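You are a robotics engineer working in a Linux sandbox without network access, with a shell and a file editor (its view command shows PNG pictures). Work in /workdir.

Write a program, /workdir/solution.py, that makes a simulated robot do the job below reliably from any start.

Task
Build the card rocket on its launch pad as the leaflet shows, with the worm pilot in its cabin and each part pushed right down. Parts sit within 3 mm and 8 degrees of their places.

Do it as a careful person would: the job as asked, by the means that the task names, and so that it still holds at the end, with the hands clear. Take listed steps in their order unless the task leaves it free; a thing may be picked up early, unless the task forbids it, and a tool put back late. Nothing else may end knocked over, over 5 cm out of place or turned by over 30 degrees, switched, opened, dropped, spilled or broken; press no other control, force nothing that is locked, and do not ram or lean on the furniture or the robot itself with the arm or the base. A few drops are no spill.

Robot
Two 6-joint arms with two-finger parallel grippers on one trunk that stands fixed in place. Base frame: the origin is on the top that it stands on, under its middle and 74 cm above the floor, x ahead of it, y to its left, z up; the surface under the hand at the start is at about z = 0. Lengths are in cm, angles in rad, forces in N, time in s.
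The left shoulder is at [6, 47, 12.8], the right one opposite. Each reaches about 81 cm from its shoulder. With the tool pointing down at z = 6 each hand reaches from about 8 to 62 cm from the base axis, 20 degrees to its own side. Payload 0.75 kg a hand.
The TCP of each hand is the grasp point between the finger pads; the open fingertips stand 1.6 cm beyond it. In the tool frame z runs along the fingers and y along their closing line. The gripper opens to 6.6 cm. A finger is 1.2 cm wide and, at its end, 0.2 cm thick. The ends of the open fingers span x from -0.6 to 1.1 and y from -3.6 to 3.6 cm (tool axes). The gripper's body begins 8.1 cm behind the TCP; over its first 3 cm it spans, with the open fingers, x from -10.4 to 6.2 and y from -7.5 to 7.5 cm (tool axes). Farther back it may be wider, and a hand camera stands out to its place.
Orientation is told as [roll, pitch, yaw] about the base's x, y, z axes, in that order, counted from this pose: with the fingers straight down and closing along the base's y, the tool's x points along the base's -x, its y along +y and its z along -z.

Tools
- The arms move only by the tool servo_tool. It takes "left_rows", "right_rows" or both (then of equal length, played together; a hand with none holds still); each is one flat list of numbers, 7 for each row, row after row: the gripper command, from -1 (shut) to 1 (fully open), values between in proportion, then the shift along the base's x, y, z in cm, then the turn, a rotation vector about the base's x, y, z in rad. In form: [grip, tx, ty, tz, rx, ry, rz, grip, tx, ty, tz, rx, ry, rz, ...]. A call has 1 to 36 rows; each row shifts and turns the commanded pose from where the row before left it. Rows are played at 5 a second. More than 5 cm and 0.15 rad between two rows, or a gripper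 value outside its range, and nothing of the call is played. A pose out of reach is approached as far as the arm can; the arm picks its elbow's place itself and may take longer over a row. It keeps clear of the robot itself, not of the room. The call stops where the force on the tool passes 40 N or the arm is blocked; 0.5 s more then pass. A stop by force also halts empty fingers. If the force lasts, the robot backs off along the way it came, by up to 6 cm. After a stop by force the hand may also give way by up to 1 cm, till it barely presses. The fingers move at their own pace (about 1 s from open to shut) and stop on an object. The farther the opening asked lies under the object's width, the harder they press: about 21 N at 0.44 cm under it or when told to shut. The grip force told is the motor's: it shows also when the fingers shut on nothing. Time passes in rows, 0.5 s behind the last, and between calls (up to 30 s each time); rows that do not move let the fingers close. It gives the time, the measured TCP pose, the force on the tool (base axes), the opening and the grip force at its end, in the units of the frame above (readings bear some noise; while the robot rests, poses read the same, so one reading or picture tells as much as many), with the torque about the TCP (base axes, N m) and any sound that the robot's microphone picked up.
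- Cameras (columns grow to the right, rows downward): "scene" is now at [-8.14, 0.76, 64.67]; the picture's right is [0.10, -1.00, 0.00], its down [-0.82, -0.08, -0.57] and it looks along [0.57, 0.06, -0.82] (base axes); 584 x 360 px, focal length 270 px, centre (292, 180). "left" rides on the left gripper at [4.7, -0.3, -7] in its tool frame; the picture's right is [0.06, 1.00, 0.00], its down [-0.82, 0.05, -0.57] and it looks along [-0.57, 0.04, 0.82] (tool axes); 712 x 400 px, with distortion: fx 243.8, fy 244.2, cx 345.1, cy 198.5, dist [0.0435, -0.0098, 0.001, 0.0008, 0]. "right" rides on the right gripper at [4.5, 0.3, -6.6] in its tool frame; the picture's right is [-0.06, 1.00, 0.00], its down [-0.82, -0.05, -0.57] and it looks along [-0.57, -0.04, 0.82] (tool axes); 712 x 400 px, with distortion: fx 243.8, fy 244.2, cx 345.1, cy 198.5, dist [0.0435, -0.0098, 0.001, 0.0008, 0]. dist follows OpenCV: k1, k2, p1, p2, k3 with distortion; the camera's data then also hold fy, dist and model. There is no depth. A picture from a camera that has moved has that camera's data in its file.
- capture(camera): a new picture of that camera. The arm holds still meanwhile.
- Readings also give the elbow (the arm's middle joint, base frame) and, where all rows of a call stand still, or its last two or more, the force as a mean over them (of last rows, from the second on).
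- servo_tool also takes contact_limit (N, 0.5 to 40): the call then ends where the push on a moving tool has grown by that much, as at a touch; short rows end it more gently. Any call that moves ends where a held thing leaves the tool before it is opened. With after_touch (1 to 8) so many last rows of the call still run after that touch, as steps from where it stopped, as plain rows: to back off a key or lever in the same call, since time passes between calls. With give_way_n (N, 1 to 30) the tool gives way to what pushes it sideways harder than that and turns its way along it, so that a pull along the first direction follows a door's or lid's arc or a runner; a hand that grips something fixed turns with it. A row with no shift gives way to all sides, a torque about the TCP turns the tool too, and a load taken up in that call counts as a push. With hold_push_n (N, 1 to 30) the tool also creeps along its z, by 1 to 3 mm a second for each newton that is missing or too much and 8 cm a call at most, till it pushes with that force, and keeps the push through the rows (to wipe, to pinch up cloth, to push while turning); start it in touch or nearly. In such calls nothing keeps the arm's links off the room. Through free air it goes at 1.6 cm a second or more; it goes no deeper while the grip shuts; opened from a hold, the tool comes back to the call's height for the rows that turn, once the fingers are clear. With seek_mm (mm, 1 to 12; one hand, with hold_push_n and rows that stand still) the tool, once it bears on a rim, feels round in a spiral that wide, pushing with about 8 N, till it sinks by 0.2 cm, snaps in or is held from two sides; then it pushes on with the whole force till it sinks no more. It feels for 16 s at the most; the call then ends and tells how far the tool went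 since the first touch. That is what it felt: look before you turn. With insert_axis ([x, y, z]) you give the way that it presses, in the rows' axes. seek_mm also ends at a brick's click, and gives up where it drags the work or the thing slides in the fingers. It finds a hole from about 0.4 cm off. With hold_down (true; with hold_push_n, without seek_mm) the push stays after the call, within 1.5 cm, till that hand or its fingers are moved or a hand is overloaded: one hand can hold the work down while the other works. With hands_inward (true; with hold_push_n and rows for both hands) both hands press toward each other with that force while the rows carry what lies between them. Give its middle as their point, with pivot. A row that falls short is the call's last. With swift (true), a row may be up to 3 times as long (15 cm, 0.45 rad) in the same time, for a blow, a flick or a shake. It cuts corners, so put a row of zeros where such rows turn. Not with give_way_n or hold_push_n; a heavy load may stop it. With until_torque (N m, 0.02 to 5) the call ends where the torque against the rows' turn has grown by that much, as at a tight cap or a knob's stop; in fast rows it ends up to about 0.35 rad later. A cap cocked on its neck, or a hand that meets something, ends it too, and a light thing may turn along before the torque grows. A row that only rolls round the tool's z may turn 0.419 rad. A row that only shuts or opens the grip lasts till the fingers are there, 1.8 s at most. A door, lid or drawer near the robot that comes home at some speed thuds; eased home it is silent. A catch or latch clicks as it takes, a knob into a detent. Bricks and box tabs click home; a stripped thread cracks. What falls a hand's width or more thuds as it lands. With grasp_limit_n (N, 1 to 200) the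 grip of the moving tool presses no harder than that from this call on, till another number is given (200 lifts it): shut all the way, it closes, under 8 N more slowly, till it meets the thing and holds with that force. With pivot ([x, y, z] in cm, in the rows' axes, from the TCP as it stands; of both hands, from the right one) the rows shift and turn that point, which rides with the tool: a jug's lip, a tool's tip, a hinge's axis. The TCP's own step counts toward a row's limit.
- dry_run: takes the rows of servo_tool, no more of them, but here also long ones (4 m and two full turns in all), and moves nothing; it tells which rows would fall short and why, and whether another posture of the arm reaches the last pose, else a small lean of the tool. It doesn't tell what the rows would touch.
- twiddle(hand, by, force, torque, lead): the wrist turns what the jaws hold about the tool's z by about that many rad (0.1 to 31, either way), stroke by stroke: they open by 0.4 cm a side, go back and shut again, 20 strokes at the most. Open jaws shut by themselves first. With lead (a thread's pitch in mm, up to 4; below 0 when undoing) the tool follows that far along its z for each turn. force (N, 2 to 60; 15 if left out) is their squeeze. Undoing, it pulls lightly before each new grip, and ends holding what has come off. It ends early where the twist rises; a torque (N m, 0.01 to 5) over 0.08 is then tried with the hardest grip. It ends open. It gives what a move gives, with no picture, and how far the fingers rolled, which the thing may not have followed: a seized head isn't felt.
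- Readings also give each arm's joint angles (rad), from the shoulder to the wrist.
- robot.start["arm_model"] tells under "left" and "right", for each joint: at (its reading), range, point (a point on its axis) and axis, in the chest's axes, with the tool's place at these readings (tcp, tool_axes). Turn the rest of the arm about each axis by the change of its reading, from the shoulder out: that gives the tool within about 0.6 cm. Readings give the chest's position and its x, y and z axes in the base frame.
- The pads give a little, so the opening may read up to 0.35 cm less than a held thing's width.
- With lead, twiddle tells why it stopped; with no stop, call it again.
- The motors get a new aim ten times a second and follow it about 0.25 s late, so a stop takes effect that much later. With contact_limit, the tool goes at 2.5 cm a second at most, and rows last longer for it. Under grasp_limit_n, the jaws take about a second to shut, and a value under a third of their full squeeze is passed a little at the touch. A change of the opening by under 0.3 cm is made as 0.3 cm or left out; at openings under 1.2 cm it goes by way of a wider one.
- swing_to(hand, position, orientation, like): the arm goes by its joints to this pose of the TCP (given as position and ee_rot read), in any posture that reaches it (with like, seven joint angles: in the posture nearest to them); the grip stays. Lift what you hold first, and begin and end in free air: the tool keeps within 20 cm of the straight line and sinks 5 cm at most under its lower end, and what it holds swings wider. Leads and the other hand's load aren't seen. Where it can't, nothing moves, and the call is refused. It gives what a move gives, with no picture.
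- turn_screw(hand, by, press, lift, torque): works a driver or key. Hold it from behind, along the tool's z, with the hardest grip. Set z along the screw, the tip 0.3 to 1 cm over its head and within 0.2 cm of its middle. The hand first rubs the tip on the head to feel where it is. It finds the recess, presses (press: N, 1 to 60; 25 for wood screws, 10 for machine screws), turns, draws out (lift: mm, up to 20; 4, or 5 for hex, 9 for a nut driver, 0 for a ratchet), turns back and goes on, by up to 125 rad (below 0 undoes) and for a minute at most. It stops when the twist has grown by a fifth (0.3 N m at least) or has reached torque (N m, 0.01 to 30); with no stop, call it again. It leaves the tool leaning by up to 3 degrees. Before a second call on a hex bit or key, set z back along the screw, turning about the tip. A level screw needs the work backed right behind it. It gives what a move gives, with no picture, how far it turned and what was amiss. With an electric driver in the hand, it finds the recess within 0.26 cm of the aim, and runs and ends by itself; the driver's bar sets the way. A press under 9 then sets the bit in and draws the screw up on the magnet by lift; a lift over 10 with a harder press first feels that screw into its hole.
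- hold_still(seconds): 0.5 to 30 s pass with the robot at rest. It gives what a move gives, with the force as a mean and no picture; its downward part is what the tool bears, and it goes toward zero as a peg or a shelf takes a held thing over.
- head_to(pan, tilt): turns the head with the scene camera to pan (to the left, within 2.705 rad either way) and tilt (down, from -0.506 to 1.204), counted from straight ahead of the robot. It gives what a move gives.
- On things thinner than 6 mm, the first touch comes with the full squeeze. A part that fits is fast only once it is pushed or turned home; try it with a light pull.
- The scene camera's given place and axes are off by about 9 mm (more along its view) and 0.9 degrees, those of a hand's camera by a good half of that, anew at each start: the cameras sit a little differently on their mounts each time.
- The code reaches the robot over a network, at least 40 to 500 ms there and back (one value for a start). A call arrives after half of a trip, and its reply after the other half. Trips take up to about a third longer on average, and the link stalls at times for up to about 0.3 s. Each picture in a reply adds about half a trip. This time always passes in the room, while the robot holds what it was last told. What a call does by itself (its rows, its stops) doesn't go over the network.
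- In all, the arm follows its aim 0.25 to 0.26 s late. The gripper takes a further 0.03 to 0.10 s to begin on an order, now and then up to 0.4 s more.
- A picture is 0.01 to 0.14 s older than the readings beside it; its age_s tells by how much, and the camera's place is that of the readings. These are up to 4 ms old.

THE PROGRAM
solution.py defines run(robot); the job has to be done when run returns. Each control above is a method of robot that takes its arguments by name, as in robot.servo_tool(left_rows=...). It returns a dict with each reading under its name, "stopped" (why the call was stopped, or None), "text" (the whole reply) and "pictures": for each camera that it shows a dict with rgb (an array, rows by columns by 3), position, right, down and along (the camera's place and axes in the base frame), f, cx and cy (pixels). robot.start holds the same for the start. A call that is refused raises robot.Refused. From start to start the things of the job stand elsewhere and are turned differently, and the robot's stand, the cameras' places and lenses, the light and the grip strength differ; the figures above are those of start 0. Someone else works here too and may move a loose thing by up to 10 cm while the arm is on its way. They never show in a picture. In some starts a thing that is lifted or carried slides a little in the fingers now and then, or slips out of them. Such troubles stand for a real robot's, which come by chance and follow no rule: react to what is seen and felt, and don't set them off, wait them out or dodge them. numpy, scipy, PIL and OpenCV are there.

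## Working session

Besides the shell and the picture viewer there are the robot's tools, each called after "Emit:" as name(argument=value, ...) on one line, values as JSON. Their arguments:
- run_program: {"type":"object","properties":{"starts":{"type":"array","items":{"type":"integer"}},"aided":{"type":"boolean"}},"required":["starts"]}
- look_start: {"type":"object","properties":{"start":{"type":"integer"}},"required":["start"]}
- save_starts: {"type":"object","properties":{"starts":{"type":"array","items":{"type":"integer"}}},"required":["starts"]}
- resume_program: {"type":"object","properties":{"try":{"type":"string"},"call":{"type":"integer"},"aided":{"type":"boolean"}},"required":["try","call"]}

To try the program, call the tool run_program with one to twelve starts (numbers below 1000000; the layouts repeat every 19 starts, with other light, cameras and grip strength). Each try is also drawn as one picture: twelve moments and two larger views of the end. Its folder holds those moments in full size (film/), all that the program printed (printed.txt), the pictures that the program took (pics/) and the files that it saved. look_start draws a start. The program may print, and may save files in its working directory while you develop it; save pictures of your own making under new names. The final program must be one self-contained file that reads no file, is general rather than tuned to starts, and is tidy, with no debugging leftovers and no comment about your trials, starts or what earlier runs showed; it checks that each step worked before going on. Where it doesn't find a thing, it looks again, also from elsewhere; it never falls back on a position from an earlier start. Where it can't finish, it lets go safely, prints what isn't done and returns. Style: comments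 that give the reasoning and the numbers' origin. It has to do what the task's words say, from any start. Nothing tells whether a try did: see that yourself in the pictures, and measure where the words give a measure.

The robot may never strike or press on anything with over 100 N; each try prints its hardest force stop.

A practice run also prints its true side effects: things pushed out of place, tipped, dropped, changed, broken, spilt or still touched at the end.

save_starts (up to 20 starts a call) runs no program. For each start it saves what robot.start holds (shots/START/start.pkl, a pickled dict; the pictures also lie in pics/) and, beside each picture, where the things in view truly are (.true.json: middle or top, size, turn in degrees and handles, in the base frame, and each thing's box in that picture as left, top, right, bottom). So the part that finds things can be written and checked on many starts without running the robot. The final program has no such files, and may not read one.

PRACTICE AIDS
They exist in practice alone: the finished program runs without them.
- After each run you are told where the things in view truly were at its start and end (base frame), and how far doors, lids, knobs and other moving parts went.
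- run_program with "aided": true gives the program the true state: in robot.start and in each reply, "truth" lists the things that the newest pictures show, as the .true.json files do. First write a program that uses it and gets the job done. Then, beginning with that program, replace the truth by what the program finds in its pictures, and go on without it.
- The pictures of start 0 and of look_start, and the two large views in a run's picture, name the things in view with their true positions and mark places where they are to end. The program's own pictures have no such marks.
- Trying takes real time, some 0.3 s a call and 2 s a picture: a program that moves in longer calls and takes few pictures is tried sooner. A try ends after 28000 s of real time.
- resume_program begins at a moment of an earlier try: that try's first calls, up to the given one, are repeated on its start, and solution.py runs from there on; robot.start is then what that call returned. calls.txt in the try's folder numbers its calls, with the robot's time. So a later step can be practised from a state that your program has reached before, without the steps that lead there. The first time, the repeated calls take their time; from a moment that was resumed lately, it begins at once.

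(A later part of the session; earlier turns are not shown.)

```bash
cd /workdir/dev; cat p9_job.py; cat e7.py
```

```text
# ---------------------------------------------------------------- building

LIGHT_GRIP = 10         # holds every round part, and does not squash the card tubes
FIRM_GRIP = 200         # for the cards: held by their faces they take no harm, but swing easily


class Builder(Planner):
    """Takes each part, brings it over the rocket and pushes it home."""

    @staticmethod
    def feel_load(arm):
        if arm.opening < 0.1:           # a card reads 0.2
            part, arm.load = arm.load[0], None
            part.pose = None
            raise Trouble(f"the {part.name} has slipped out of the fingers")

    @staticmethod
    def slid(held):
        """Where a load may be: as it was, or slid or swung between the fingers."""
        return [turned(shifted(held, along * Z), pitch * Y, PINCH)
                for along, pitch in [(0, 0), (0.6, 0), (0, 0.25), (0, -0.25), (-0.6, 0)]]

    def check_load(self, arm):
        """See how a part sits in the fingers."""
        self.feel_load(arm)
        part, held = arm.load
        if not part.round:
            return                      # its own camera sees a card edge on
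        view, tries = arm.look(), []
        for T in self.slid(held):
            body = Body(part.shape, view.tool @ T, loose(0.3, 0.12, yaw=0.1 * part.marked))
            fit = Fit([view], [body], reaches=(12, 8, 5, 3, 2, 2))
            tries.append((fit.found(body), inverse(view.tool) @ fit.pose(body)))
            if tries[-1][0] > 0.7:
                break
        share, now = max(tries, key=first)
        LOG('in hand', share, gap(held, now), arm.opening)
        if share > 0.4:
            arm.load = part, now

    def pick(self, arm, part, grasp):
        part.tried.append((arm, part.pose @ grasp))
        self.park(self.other(arm))
        arm.set_opening(opening_for(part))
        joints = arm.posture(part.pose @ grasp)
        self.go(arm, arm.posture(part.pose @ grasp @ pose(at=-BACK_OFF * Z), joints))
        # A last look, in this arm's own reckoning: the part may have been moved meanwhile.
        view = arm.look()
        for earlier in part.views:
            earlier.spread = AGREEMENT
        body = Body(part.shape, part.pose,
                    loose(0.3, 0.05, yaw=0.1 * (part.marked or not part.round)))
        fit = Fit([view] + part.views, [body], self.bodies([part]), spacing=2.0)
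        LOG('hover', fit.found(body, view), gap(part.pose, fit.pose(body)))
        if fit.found(body, view) < 0.4:
            raise Trouble(f"the {part.name} is no longer where it was")
        part.pose = fit.pose(body)
        if part.rack is None:
            part.rack = part.pose
        take = part.pose @ grasp
        arm.move(take @ pose(at=-2 * Z))
        arm.settle(take, 0.08)
        arm.set_opening(0, grasp_limit_n=LIGHT_GRIP if part.round else FIRM_GRIP)
        LOG('took', arm.miss(take, PINCH), arm.opening)
        if not max(part.width - 0.6, 0.1) < arm.opening < part.width + 0.4:
            arm.set_opening(opening_for(part))
            raise Trouble(f"the fingers did not get the {part.name}")
        # The fingers centre what they shut on, and turn a card square to them.
        held = inverse(arm.tool) @ part.pose
        held = turned(held, gap(held, inverse(grasp))[3:] * [1, 0, not part.round], PINCH)
        arm.load, arm.attempts = (part, shifted(held, -apply(held, part.pinch * Z)[1] * Y)), 0
        arm.move(shifted(arm.tool, self.rise(part, part.pose) * Z), 0.6)
        self.check_load(arm)

    @staticmethod
    def let_go(arm):
        part, held = arm.load
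        part.pose, arm.load = arm.tool @ held, None
        arm.set_opening(opening_for(part))
        arm.move(arm.tool @ pose(at=-BACK_OFF * Z), 1.0)

    def set_aside(self, part):
        """Put a part down on the table so that it can be taken anew."""
        plan = next(filter(None, (self.plan(part, places) for places in self.rests(part))), None)
        if not plan:
            raise Trouble(f"the {part.name} cannot be turned the right way")
        _, arm, grasp, place = plan
        if not arm.load:
            self.pick(arm, part, grasp)
        self.park(self.other(arm))
        self.go(arm, arm.posture(shifted(place, 3 * Z) @ grasp))
        self.check_load(arm)
        goal = place @ inverse(arm.load[1])
        arm.settle(shifted(goal, (0.6 if part.round else 1.5) * Z), 0.1)   # the racks are 1.1 deep
        arm.push_down(goal, PINCH, 0.3)
        self.let_go(arm)

    def bring(self, arm, put):
        """Carry the load over the rocket, with the other hand's camera watching from the side."""
        part, watcher = arm.load[0], self.other(arm)
        seat = self.pad.pose @ part.seat
        joint = apply(seat, (min(part.touch, 3) + 1) * Z)
        self.park(watcher)
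        self.go(arm, arm.posture(shifted(put, self.rise(part, seat) * Z)))
        self.check_load(arm)
        watcher.set_opening(FULL_OPENING)
        # It looks along the closing line, which is across the carrying hand's own line of sight.
        if not self.aim(watcher, joint, 18, watcher.azimuth(joint), 0.85,
                        more=arm.solids(arm.posture(put, arm.joints)), facing=put[:3, 1]):
            raise Trouble(f"the {watcher.side} camera cannot get a view of the rocket")

    def pair_of_views(self, arm):
        own, side = arm.look(), self.other(arm).look()
        side.spread = AGREEMENT
        return own, side

    def measure(self, arm, views, part, guesses):
        """Fit the rocket, and a part near one of some poses, in both hands' pictures.

        Returns the part's pose, and that of its seat with the least turn, as this arm reckons.
        """
        hiding = [Body(FITTINGS, self.board), Body(HAND, views[0].tool)]
        hiding += [Body(*finger) for finger in arm.fingers(views[0].tool)]
        pad = Body(self.pad.plain, self.pad.pose, loose(0.3, 0.005, yaw=0.02))
        rocket = [pad] + [Body(built.shape, built.pose, carrier=pad) for built in self.built]
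        top, tries = rocket[-1], []
        if self.built:
            top.spread = loose(0.06, 0.005)
        for T in guesses:
            # A card can swing in the fingers, but they keep its faces square to them.
            body = Body(part.shape, T, loose(0.3, 0.08, yaw=0.08 * bool(part.period)))
            if arm.load and not part.round:
                body.spread[[3, 5]] = 0.015
            fit = Fit(views, rocket + [body], hiding, reaches=(10, 6, 4, 2, 2))
            tries.append((fit.found(body), fit, body))
            LOG('measure', *['%.2f/%d' % (fit.found(b, v), len(fit.hits(b, v))) for b in (pad, top, body) for v in views], 'pad', gap(self.pad.pose, fit.pose(pad)), 'part', gap(T, fit.pose(body)), 'side', gap(views[1].pose, fit.pose(views[1]))[:3])
            if min(fit.found(body, view) for view in views) > 0.7:
                break
        share, fit, body = max(tries, key=first)
        DEBUG(fit)
        if max(fit.found(pad), fit.found(top)) < 0.5:
            raise Trouble("the rocket is no longer where it was")
        if fit.found(top) < 0.25 and len(fit.hits(top)) > 60:
            raise Trouble(f"the {self.built.pop().name} has come off the rocket")
        if share < 0.4:
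            raise Trouble(f"the {part.name} cannot be made out over the rocket")
        seat = fit.pose(pad) @ part.seat
        if self.built and self.built[-1].round:
            seat[:2, 3] = apply(fit.pose(top), self.built[-1].middle)[:2]
        self.move_pad(fit.pose(pad))
        return fit.pose(body), part.nearest(seat, fit.pose(body))

    def take_aim(self, arm):
        """The tool's pose that puts its load in its seat, from a look at both."""
        self.feel_load(arm)
        part, held = arm.load
        views = self.pair_of_views(arm)
        guesses = [views[0].tool @ T for T in self.slid(held)]
        guesses += [shifted(guesses[0], rise * Z) for rise in (0.7, 1.4)]   # if it has caught
        now, seat = self.measure(arm, views, part, guesses)
        arm.load = part, inverse(views[0].tool) @ now
        return seat @ inverse(arm.load[1])

    def insert(self, arm, put):
        """Line the load up over the rocket and push it home; if it catches, lift and aim anew."""
        part = arm.load[0]
        arm.attempts += 1
        self.bring(arm, put)
        x, y, _ = (self.pad.pose @ part.seat)[:3, :3].T
        # Cards catch at the slot's ends, and the slit tube on the cards unless it is square to them.
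        wiggle = (0.25 * x, 0.25 * y, 0.04 * (part.paint == BLUE)) if part.round else (0.45 * x, 0, 0)
        catch, pushes, pushed = part.touch, 0, False
        for looks in range(14):
            goal = self.take_aim(arm)
            foot = arm.load[1][:3, 3]
            miss, askew = arm.miss(goal, foot), length(gap(arm.tool, goal)[3:])
            LOG('off', miss, gap(arm.tool, goal)[3:])
            height = -miss[2]
            if pushed:
                # Past the lead-in, what is still high is better pressed than held.
                entered = height < min(part.touch - 0.5, 0.6) and (part.round or pushes > 2)
                if askew < 0.08 and (height < 0.2 or entered):
                    return self.let_go(arm)
                catch, pushed = min(height + 0.6, part.touch), False
                if part.round or askew > 0.08:
                    catch = part.touch
                arm.move(shifted(arm.tool, (catch + 1.1 - height) * Z), 0.6)
            # The lead-ins are 2 mm wide; steering takes out what is left of that.
            elif height > catch + 1.4 or length(miss[:2]) > 0.15 or askew > 0.025 + 0.004 * looks:
                arm.settle(shifted(goal, (catch + 0.8) * Z), 0.06, foot)
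            else:
                # The orange card only passes the red one at first; they lock at 2.4.
                arm.push_down(goal, foot, min(part.touch - 0.3, 2.1), wiggle)
                pushes, pushed = pushes + 1, True
        raise Trouble(f"the {part.name} does not go in")

    def misfit(self, arm, part):
        """How a part that has been let go is off its place: its middle's shift, its tilt and turn."""
        home = part.nearest(self.pad.pose @ part.seat, part.pose)
        guesses = [home, part.pose] + [shifted(home, share * part.touch * Z) for share in (0.5, 1)]
        part.pose, seat = self.measure(arm, self.pair_of_views(arm), part, guesses)
        off = inverse(seat) @ part.pose
        spun = heading(off[:, 0])
        LOG('placed', part.name, apply(off, part.middle) - part.middle, math.degrees(tilt_of(off)), math.degrees(spun), TRUE(self, part))
        return apply(off, part.middle) - part.middle, tilt_of(off), abs(spun)

    def press(self, arm, part, firm):
        """Press on a round part with the fingertips, set so far apart that they centre on its top."""
        top, room = apply(part.pose, 2 * part.half[2] * Z), self.room_for(arm)
        poses = [tool_pose([0, 0, 0], yaw, lean) for yaw in np.arange(24) * math.pi / 12
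                 for lean in np.arange(-2, 7) * 0.1]
        poses = [shifted(T, top - apply(T, PINCH)) for T in poses]
        for T in sorted(poses, key=lambda T: effort(arm, T) + 0.1 * length(gap(T, arm.tool)[3:])):
            joints = arm.posture(T @ pose(at=-4 * Z))
            if joints is not None and arm.posture(T, joints) is not None and room(joints) > 1.5:
                break
        else:
            raise Trouble(f"no room to press the {part.name} down")
        arm.set_opening(min(1.25 * part.half[0], 3.0))
        self.go(arm, joints)
        arm.settle(shifted(T, 0.8 * Z), 0.1)
        # They bear 1 cm inside a tube, and 2 cm below the cone's tip.
        arm.push_down(shifted(T, -3 * Z), PINCH, 2.5, firm=firm)
        # Left as they are, they would be wedged there and take the part along.
        arm.set_opening(2.0 if part.hollow else FULL_OPENING)
        arm.move(shifted(T, Z), 0.6)
        arm.move(T @ pose(at=-3 * Z))
        arm.set_opening(FULL_OPENING)

    def seat(self, arm, part):
        """See that a part is right down and square; press it if it is not."""
        shift, tilt, spun = self.misfit(arm, part)
        for firm in (5, 8):
            # A tilt low in the rocket moves the cone's middle by 2 to 3 mm for each degree.
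            down = shift[2] < 0.1 and (tilt < 0.018 or part.faced)
            entered = shift[2] < part.touch - 0.3 and tilt < 0.1 and spun < 0.1
            if part.round and entered and not down:
                self.press(arm, part, firm)
                shift, tilt, spun = self.misfit(arm, part)
        # 3 mm and 8 degrees are allowed; the rest is for the error of measuring.
        if length(shift) > 0.26 or tilt > 0.08 or spun > 0.1:
            raise Trouble(f"the {part.name} does not sit right")
        part.pose = part.nearest(self.pad.pose @ part.seat, part.pose)
        self.built.append(part)

    def advance(self):
        """Put the next part on the rocket, or at least get it into a pose from which that works."""
        part = self.parts[len(self.built)]
        for arm in self.arms:
            if arm.load and (arm.load[0] is not part or arm.attempts > 1):
                self.set_aside(arm.load[0])
        self.update(self.look_round())
        if not self.holder(part):
            self.locate(part)
        plan = self.plan(part, self.seats(part))
        if not plan:
            return self.set_aside(part)
        _, arm, grasp, place = plan
        if not arm.load:
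            self.pick(arm, part, grasp)
        self.insert(arm, place @ grasp)
        self.seat(arm, part)

    def withdraw(self, arm):
        """After trouble, get clear: with a load straight up, without one back along the fingers."""
        arm.play([arm.joints + arm.lag] * 3)
        if arm.load:
            self.attempt(self.feel_load, arm)
        for _ in range(5):
            if self.room_for(arm)(arm.joints) < 1.5:
                arm.move(shifted(arm.tool, 2 * (Z if arm.load else -arm.tool[:3, 2])), 0.7)

    def attempt(self, step, *args):
        try:
            step(*args)
        except (Trouble, self.robot.Refused) as trouble:
            print(f"Setback: {trouble}.")
            LOG('TROUBLE', trouble)
            return False
        return True

    def get_clear(self):
        for arm in self.arms:
            self.attempt(self.withdraw, arm)

    def build(self):
        for pan in (0.3, -0.3, 0.0):
            if self.attempt(self.prepare):
                break
            self.get_clear()
            self.robot.head_to(pan=pan, tilt=0.95)
        else:
            return
        best, rounds = 0, 0
        while len(self.built) < len(self.parts) and rounds < 8:
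            if not self.attempt(self.advance):
                self.get_clear()
            best, rounds = (len(self.built), 0) if len(self.built) > best else (best, rounds + 1)

    def finish(self):
        """Put down whatever is still held, take the hands away and tell what is left."""
        for arm in self.arms:
            if arm.load:
                self.attempt(self.set_aside, arm.load[0])
        for arm in self.arms:
            self.attempt(self.park, arm)
        missing = [part.name for part in self.parts[len(self.built):]]
        print(f"Not in place: {', '.join(missing)}." if missing else "The rocket is built.")


def TRUE(S,part):
    T={}
    for n,kw,r in S.robot.log[-8:]:
        if r.get('truth'): T=r['truth']
    pad=[t for t in T if t['name']=='launch pad']; ts=[t for t in T if t['name'] in part.name]
    if not pad or not ts: return None
    return [((np.array(t['centre'])-pad[0]['centre']-part.seat[:3,3]-part.middle+[0,0,1.5]).round(2).tolist(),t['yaw']-pad[0]['yaw'],t['tilt']) for t in ts]
def run(robot):
    robot=Rec(robot)
    try:
        S=Builder(robot); S.build(); S.finish(); LOG('BUILT',len(S.built))
    except Exception:
        import traceback; LOG(traceback.format_exc())
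    finally: robot.save()
```

```bash
cd /workdir/dev; cat p1_geo.py p2_shape.py p3_parts.py
```

```text
import itertools
import math

import cv2
import numpy as np
from scipy.optimize import least_squares
from scipy.spatial.transform import Rotation

# ---------------------------------------------------------------- geometry

X, Y, Z = np.eye(3)


def first(entry):
    return entry[0]


def unit(v):
    v = np.asarray(v, float)
    return v / np.maximum(np.linalg.norm(v, axis=-1, keepdims=True), 1e-12)


def length(v):
    return float(np.linalg.norm(v))


def wrap(angle, period=2 * math.pi):
    return (angle + period / 2) % period - period / 2


def turn(rotvec):
    return cv2.Rodrigues(np.asarray(rotvec, float))[0]


def rotvec_of(R):
    return Rotation.from_matrix(R).as_rotvec()


def pose(R=None, at=None):
    T = np.eye(4)
    if R is not None:
        T[:3, :3] = R
    if at is not None:
        T[:3, 3] = at
    return T


def inverse(T):
    return pose(T[:3, :3].T, -T[:3, :3].T @ T[:3, 3])


def apply(T, points):
    return np.asarray(points, float) @ T[:3, :3].T + T[:3, 3]


def nudge(x):
    """The pose of a shift x[:3] and a turn x[3:]."""
    return pose(turn(x[3:6]), x[:3])


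def shifted(T, shift):
    return pose(at=shift) @ T


def turned(T, rotvec, about=None):
    """T turned about base axes through a point (its own origin if none is given)."""
    about = T[:3, 3] if about is None else about
    R = turn(rotvec)
    return pose(R, about - R @ about) @ T


def spins(T, step):
    """T turned about its own z by all multiples of a step."""
    return [T @ pose(turn(k * step * Z)) for k in range(round(2 * math.pi / step))]


def gap(A, B):
    """The shift and the turn, in base axes, that take pose A to pose B."""
    return np.r_[B[:3, 3] - A[:3, 3], rotvec_of(B[:3, :3] @ A[:3, :3].T)]


def swing(a, b):
    """The shortest turn that takes direction a to direction b."""
    axis = np.cross(a, b)
    return unit(axis) * math.atan2(length(axis), a @ b)


def heading(v):
    return math.atan2(v[1], v[0])


def level(angle):
    return np.array([math.cos(angle), math.sin(angle), 0.0])


def tilt_of(T):
    return math.acos(np.clip(T[2, 2], -1, 1))


# ---------------------------------------------------------------- shapes

# Paints. NONE is whatever lies behind a body, ANY what shows through an opening in it.
NONE, ANY, WOOD, SLOT, MAT, RED, ORANGE, BLUE, WHITE, GREY, GREEN, FINGER = PAINTS = range(12)


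class Shape:
    """A painted mesh of convex faces (corners anticlockwise from outside).

    Marks are lines on its surface that the mesh does not hold (slits, windows, eyes):
    (points, paint on the left, paint on the right), as seen from outside.
    """

    def __init__(self, faces, marks=()):
        triangles, owner, normals, shared = [], [], [], {}
        for i, (corners, _) in enumerate(faces):
            c = np.array(corners, float)
            c = c[np.linalg.norm(c - np.roll(c, 1, 0), axis=1) > 1e-6]
            normals.append(unit(np.cross(c, np.roll(c, -1, 0)).sum(0)))
            triangles += [c[[0, k, k + 1]] for k in range(1, len(c) - 1)]
            owner += [i] * (len(c) - 2)
            for a, b in zip(c.round(4), np.roll(c, -1, 0).round(4)):
                shared.setdefault(tuple(sorted([tuple(a), tuple(b)])), []).append(i)
        self.triangles = np.array(triangles)
        self.normals = np.array(normals)
        paints = np.array([paint for _, paint in faces])
        self.triangle_paints = paints[owner]
        pairs = {ends: f for ends, f in shared.items() if len(f) == 2}
        self.edges = np.array(list(pairs))
        self.sides = a, b = np.array(list(pairs.values())).T
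        # Faces that meet at over 60 degrees show a clear line; a chamfer's two are too faint.
        bent = (self.normals[a] * self.normals[b]).sum(1) < math.cos(math.radians(60))
        self.sharp = bent | (paints[a] != paints[b])
        self.marks = np.array([line[k:k + 2] for line, *_ in marks
                               for k in range(len(line) - 1)]).reshape(-1, 2, 3)
        self.mark_paints = np.array([paints for line, *paints in marks
                                     for _ in line[1:]], int).reshape(-1, 2)
        self.points = np.unique(self.triangles.reshape(-1, 3).round(4), axis=0)

    def lines(self, eye):
        """The edges that can show from a point, and the paints beside them (-1: not known)."""
        to_eye = eye - self.edges[:, 0]
        a, b = ((self.normals[side] * to_eye).sum(1) > 0 for side in self.sides)
        edges = self.edges[(a != b) | (self.sharp & a)]
        return (np.concatenate([edges, self.marks]),
                np.concatenate([np.full((len(edges), 2), -1), self.mark_paints]))


def lathe(profile, paint, count=40):
    """Faces of a body turned about z. The profile runs anticlockwise in (radius, height)."""
    ring = [level(a) for a in np.linspace(0, 2 * math.pi, count + 1)]
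    paints = paint if isinstance(paint, list) else [paint] * len(profile)
    return [([r0 * p + z0 * Z, r0 * q + z0 * Z, r1 * q + z1 * Z, r1 * p + z1 * Z], colour)
            for (r0, z0), (r1, z1), colour in zip(profile, profile[1:], paints)
            for p, q in zip(ring, ring[1:])]


def plate(pieces, thickness, paint):
    """Faces of a plate in the x-z plane, made of convex pieces that run anticlockwise."""
    sides = [(a, b) for piece in pieces for a, b in zip(piece, piece[1:] + piece[:1])]
    h = thickness / 2
    faces = [[(x, -h, z) for x, z in piece] for piece in pieces]
    faces += [[(x, h, z) for x, z in piece[::-1]] for piece in pieces]
    faces += [[(a[0], -h, a[1]), (a[0], h, a[1]), (b[0], h, b[1]), (b[0], -h, b[1])]
              for a, b in sides if (b, a) not in sides]
    return [(face, paint) for face in faces]


def block(low, high, paint):
    (x0, y0, z0), (x1, y1, z1) = low, high
    faces = plate([[(x0, z0), (x1, z0), (x1, z1), (x0, z1)]], y1 - y0, paint)
    return carried(faces, pose(at=[0, (y0 + y1) / 2, 0]))


def carried(faces, T):
    return [(apply(T, corners), paint) for corners, paint in faces]


def arc(radius, height, first, last, count):
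    """Part of a ball's profile between two latitudes."""
    return [(radius * math.cos(a), height + radius * math.sin(a))
            for a in np.linspace(first, last, count)]


def quartered(line, left, right):
    """A mark and its three copies at right angles round z."""
    return [(np.array(line, float) @ turn(k * math.pi / 2 * Z).T, left, right) for k in range(4)]


def on_tube(outline, radius):
    """Points (across, height) carried along x onto a tube's wall."""
    return [(math.sqrt(radius ** 2 - y ** 2), y, z) for y, z in outline]


def loft(sections, paint):
    """Faces round a row of rectangles (z, x0, x1, y0, y1) with rising z, shut at the top."""
    rings = [[(x0, y0, z), (x1, y0, z), (x1, y1, z), (x0, y1, z)]
             for z, x0, x1, y0, y1 in sections]
    return [(rings[-1], paint)] + [([low[k - 1], low[k], high[k], high[k - 1]], paint)
                                   for low, high in zip(rings, rings[1:]) for k in range(4)]


def mirrored(faces):
    return [([(x, -y, z) for x, y, z in corners[::-1]], paint) for corners, paint in faces]


# ---------------------------------------------------------------- the kit
# All sizes were measured on close pictures of the parts. Each thing's origin is the middle of
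# its underside, with z up as it stands in the rocket.

MAT_TOP, PAD_HEIGHT = 0.9, 3.0
MAT_HALF = np.array([26.5, 23.0])       # the board's x points from the card racks to the leaflet
RACKS = [pose(at=[-21.0, y, 0]) for y in (8.0, -8.0)]
LEAFLET = pose(turn(math.radians(27) * Y), [6.3, 0, MAT_TOP])   # an A3 sheet, leaning back


class Thing:
    """The pad or a part, with its pose as last seen (None while that is not known)."""

    def __init__(self, name, paint, faces, period, marks=(), eyes=()):
        self.name, self.paint = name, paint
        self.period = period            # it looks the same after this turn (0: after any)
        self.plain, self.shape = Shape(faces), Shape(faces + list(eyes), marks)
        self.marked, self.faced = bool(marks or eyes), bool(eyes)
        low, high = self.plain.points.min(0), self.plain.points.max(0)
        self.middle, self.half = (low + high) / 2, (high - low) / 2
        self.round = paint != WOOD and abs(self.half[0] - self.half[1]) < 0.1
        self.lying = math.radians(108 if paint == RED else 90)  # the cone lies with its tip down
        self.pose = None

    def solid(self, T=None):
        return (self.pose if T is None else T) @ pose(at=self.middle), self.half, self.round

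    @property
    def centre(self):
        return apply(self.pose, self.middle)

    def attitudes(self, base_yaw):
        """The ways in which it can rest."""
        def round_z(tilt, count, span=2 * math.pi):
            return [turn((base_yaw + span * k / count) * Z) @ turn(tilt * X) for k in range(count)]
        if self.paint == WOOD:
            return round_z(0, 9, self.period)
        if not self.round:
            return round_z(0, 12, math.pi) + round_z(math.pi / 2, 24)
        # Upright, leaning over the mat's edge, lying, upside down.
        return (round_z(0, 1) + round_z(0.3, 6) + round_z(self.lying, 18)
                + round_z(math.pi, int(self.paint in (BLUE, GREY))))


class Part(Thing):
    """A part of the rocket. Heights are above its underside unless they say otherwise.

    seat: its underside above the pad's top when it is right down
    yaw: its turn on the pad
    touch: how far above its seat it first meets the rocket
    pinch, width: where the fingertips take it, and how thick it is there
    """

    def __init__(self, *args, seat, yaw, touch, pinch, width, **details):
        super().__init__(*args, **details)
        self.seat = pose(turn(yaw * Z), [0, 0, PAD_HEIGHT + seat])
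        self.touch, self.pinch, self.width = touch, pinch, width
        self.views = []                 # the close pictures that its pose came from
        self.rack = None                # where it was first taken from
        self.tried = []                 # the arms and tool poses with which it has been taken
        self.hollow = self.paint in (BLUE, WHITE)

    def nearest(self, place, T):
        """A place, turned about its z as near to a pose as it can be and still look the same."""
        spun = heading((inverse(place) @ T)[:, 0])
        return place @ pose(turn((spun - (wrap(spun, self.period) if self.period else 0)) * Z))


def make_pad():
    h, s, w, c = 7.5, 5.87, 0.175, 0.335        # half its side; slot: end, wall, chamfer
    top, low = PAD_HEIGHT, PAD_HEIGHT - 0.16
    quarter = [([(c, c, top), (s, c, top), (h, h, top), (c, s, top)], WOOD),
               ([(s, c, top), (s, -c, top), (h, -h, top), (h, h, top)], WOOD),
               ([(h, -h, 0), (h, h, 0), (h, h, top), (h, -h, top)], WOOD),
               ([(0, 0, 0), (h, h, 0), (h, -h, 0)], WOOD),
               ([(w, w, low), (s, w, low), (s, c, top), (c, c, top)], WOOD),
               ([(c, -c, top), (s, -c, top), (s, -w, low), (w, -w, low)], WOOD),
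               ([(s, -c, top), (s, c, top), (s, w, low), (s, -w, low)], SLOT),
               ([(0, 0, low), (w, -w, low), (s, -w, low), (s, w, low), (w, w, low)], SLOT)]
    faces = [face for k in range(4) for face in carried(quarter, pose(turn(k * math.pi / 2 * Z)))]
    return Thing("launch pad", WOOD, faces, math.pi / 2)


def card_faces(paint, notch_up):
    rim = [(5.6, 0), (5.8, 0.2), (5.8, 1.8), (4.4, 3.5), (2.8, 4.8)]
    n = 0.17                                    # half the notch's width
    if notch_up:
        half, low, high = [(n, 0)] + rim + [(0.37, 4.8), (n, 4.5), (n, 2.4)], 0, 2.4
    else:
        half, low, high = [(0.37, 0)] + rim + [(n, 4.8), (n, 2.4), (n, 0.3)], 2.4, 4.8
    web = [(-n, low), (n, low), (n, high), (-n, high)]
    return plate([half, [(-x, z) for x, z in half[::-1]], web], 0.3, paint)


def make_parts():
    """The parts in the leaflet's order."""
    R, r, plug = 2.4, 2.09, 2.06                # the tubes outside and inside; the spigots
    tube = lathe([(R, 0), (R, 4.6), (R, 5.4), (R, 7.2), (r, 7.2), (r, 0), (R, 0)],
                 [BLUE, WHITE, BLUE, BLUE, BLUE, BLUE])
    slit = on_tube([(-0.37, 0), (-0.17, 0.3), (-0.17, 3), (0.17, 3), (0.17, 0.3), (0.37, 0)], R)
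    deck = lathe([(0, 0), (plug - 0.2, 0), (plug, 0.3), (plug, 1.4), (2.6, 1.4), (2.6, 2.4),
                  (plug, 2.4), (plug, 3.2), (plug - 0.2, 3.5), (1.15, 3.5), (1.08, 2.4), (0, 2.4)],
                 [GREY] * 9 + [SLOT] * 2)
    worm = lathe([(0, 0), (0.87, 0), (1.03, 0.17), (1.03, 1.3), (0.84, 1.5), (0.98, 2.0),
                  (1.01, 2.25), (0.96, 2.55), (0.7, 2.95)] + arc(1.1, 3.9, -0.7, math.pi / 2, 9),
                 GREEN, 24)
    eye = lathe([(0, 1.0), (0.335, 1.05), (0.25, 1.125), (0, 1.16)], WHITE, 12)
    eyes = [face for aside in (-0.365, 0.365)
            for face in carried(eye, pose(turn(aside * Z) @ turn(1.33 * Y), 3.9 * Z))]
    cabin = lathe([(R, 0), (R, 6.4), (r, 6.4), (r, 0), (R, 0)], WHITE)
    side = [(0, 4.7), (0.55, 4.7), (0.85, 4.4), (0.85, 2.0), (0.55, 1.7), (0, 1.7)]
    window = on_tube(side + [(-y, z) for y, z in side[-2::-1]], R)
    cone = lathe([(0, 0), (plug - 0.2, 0), (plug, 0.3), (plug, 1.2), (R, 1.2), (R, 2.4),
                  (2.08, 3.4), (1.62, 4.5), (0.92, 5.5), (0.33, 6.35), (0, 6.6)], RED)
    quarter = math.pi / 2
    return [
        Part("red fin card", RED, card_faces(RED, True), math.pi,
             seat=-0.9, yaw=0, touch=0.9, pinch=3.5, width=0.3),
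        Part("orange fin card", ORANGE, card_faces(ORANGE, False), math.pi,
             seat=-0.9, yaw=quarter, touch=4.8, pinch=3.5, width=0.3),
        Part("slit tube", BLUE, tube, quarter, marks=quartered(slit, BLUE, ANY),
             seat=0.9, yaw=0, touch=3.0, pinch=5.2, width=4.8),
        Part("cabin deck", GREY, deck, 0,
             seat=6.7, yaw=0, touch=1.4, pinch=2.0, width=5.2),
        Part("worm pilot", GREEN, worm, 2 * math.pi, eyes=eyes,
             seat=9.1, yaw=quarter, touch=1.1, pinch=2.5, width=2.0),
        Part("cabin tube", WHITE, cabin, quarter, marks=quartered(window, WHITE, ANY),
             seat=9.1, yaw=0, touch=1.1, pinch=5.4, width=4.8),
        Part("nose cone", RED, cone, 0,
             seat=14.3, yaw=0, touch=1.2, pinch=2.1, width=4.8)]


MAT_SHAPE = Shape(block(np.r_[-MAT_HALF, 0], np.r_[MAT_HALF, MAT_TOP], MAT))
FITTINGS = Shape(
    [face for T in RACKS
     for face in carried(block([-0.85, -5.5, MAT_TOP], [0.85, 5.5, 2.3], WOOD), T)]
    + carried(block([1, -21, 0], [1.3, 21, 29.7], WHITE), LEAFLET))

# One finger in tool axes, as it stands when shut: its tapering end, and all of it with its root.
FINGER_END = [(-3.0, -1.88, 1.63, 0.45, 2.25), (1.58, -0.24, 0.75, 0.0, 0.14)]
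WHOLE_FINGER = [(-8.0, -2.8, 2.6, 0.2, 3.6), (-4.5, -2.4, 2.4, 0.2, 3.2)] + FINGER_END
FINGER_ENDS, FINGERS = ([Shape(faces), Shape(mirrored(faces))]
                        for faces in (loft(FINGER_END, FINGER), loft(WHOLE_FINGER, FINGER)))
# The rest of the hand as boxes: the rail, the housing beside it, the camera and the wrist.
HAND_BOXES = [([-3, -7.5, -12], [3, 7.5, -8.1]), ([-10.4, -2.4, -14], [-3, 2.4, -8.1]),
              ([3, -1.6, -10], [6.2, 1.6, -6.2]), ([-3.2, -3.2, -23], [3.2, 3.2, -12])]
HAND = Shape([face for box in HAND_BOXES for face in block(*box, FINGER)])

# How much it tells against an outline if a body's own colour goes on outside it.
OWN_COLOUR = np.zeros(len(PAINTS))
OWN_COLOUR[[WOOD, SLOT, MAT, RED, ORANGE, BLUE, GREEN]] = 0.85
OWN_COLOUR[[WHITE, GREY, FINGER]] = 0.3


def paint_likeness(rgb):
    """How well each pixel suits each paint (0 to 1), by colour ratios, which shade leaves alone."""
    def over(value, none, full):
        return np.clip((value - none) / (full - none), 0, 1)
    r, g, b = np.log(np.moveaxis(rgb, -1, 0) + 6)
    warm, yellow = r - g, g - b
    tint = np.hypot(warm, yellow)
    like = np.ones((len(PAINTS),) + r.shape, np.float32)
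    like[WOOD] = over(warm, 0.02, 0.1) * over(warm, 0.5, 0.4) * over(yellow, 0.08, 0.18)
    like[SLOT] = over(g, 4.9, 4.3)
    like[MAT] = over(-warm, 0.1, 0.25) * over(yellow, 0.55, 0.4) * over(yellow, -0.1, 0.0)
    like[RED] = over(warm, 0.4, 0.65) * over(yellow, 0.45, 0.25)
    like[ORANGE] = over(warm, 0.25, 0.42) * over(yellow, 0.35, 0.6)
    like[BLUE] = over(b - r, 0.25, 0.55) * over(yellow, 0.05, -0.1)
    like[WHITE] = over(tint, 0.3, 0.18) * over(g, 3.9, 4.3)
    like[GREY] = over(tint, 0.35, 0.2) * over(warm - yellow, -0.25, 0.1)    # a purplish grey
    like[GREEN] = over(-warm, 0.12, 0.35) * over(yellow, 0.3, 0.5)
    like[FINGER] = over(g, 4.7, 4.3) * over(tint, 0.35, 0.2)
    return like
```

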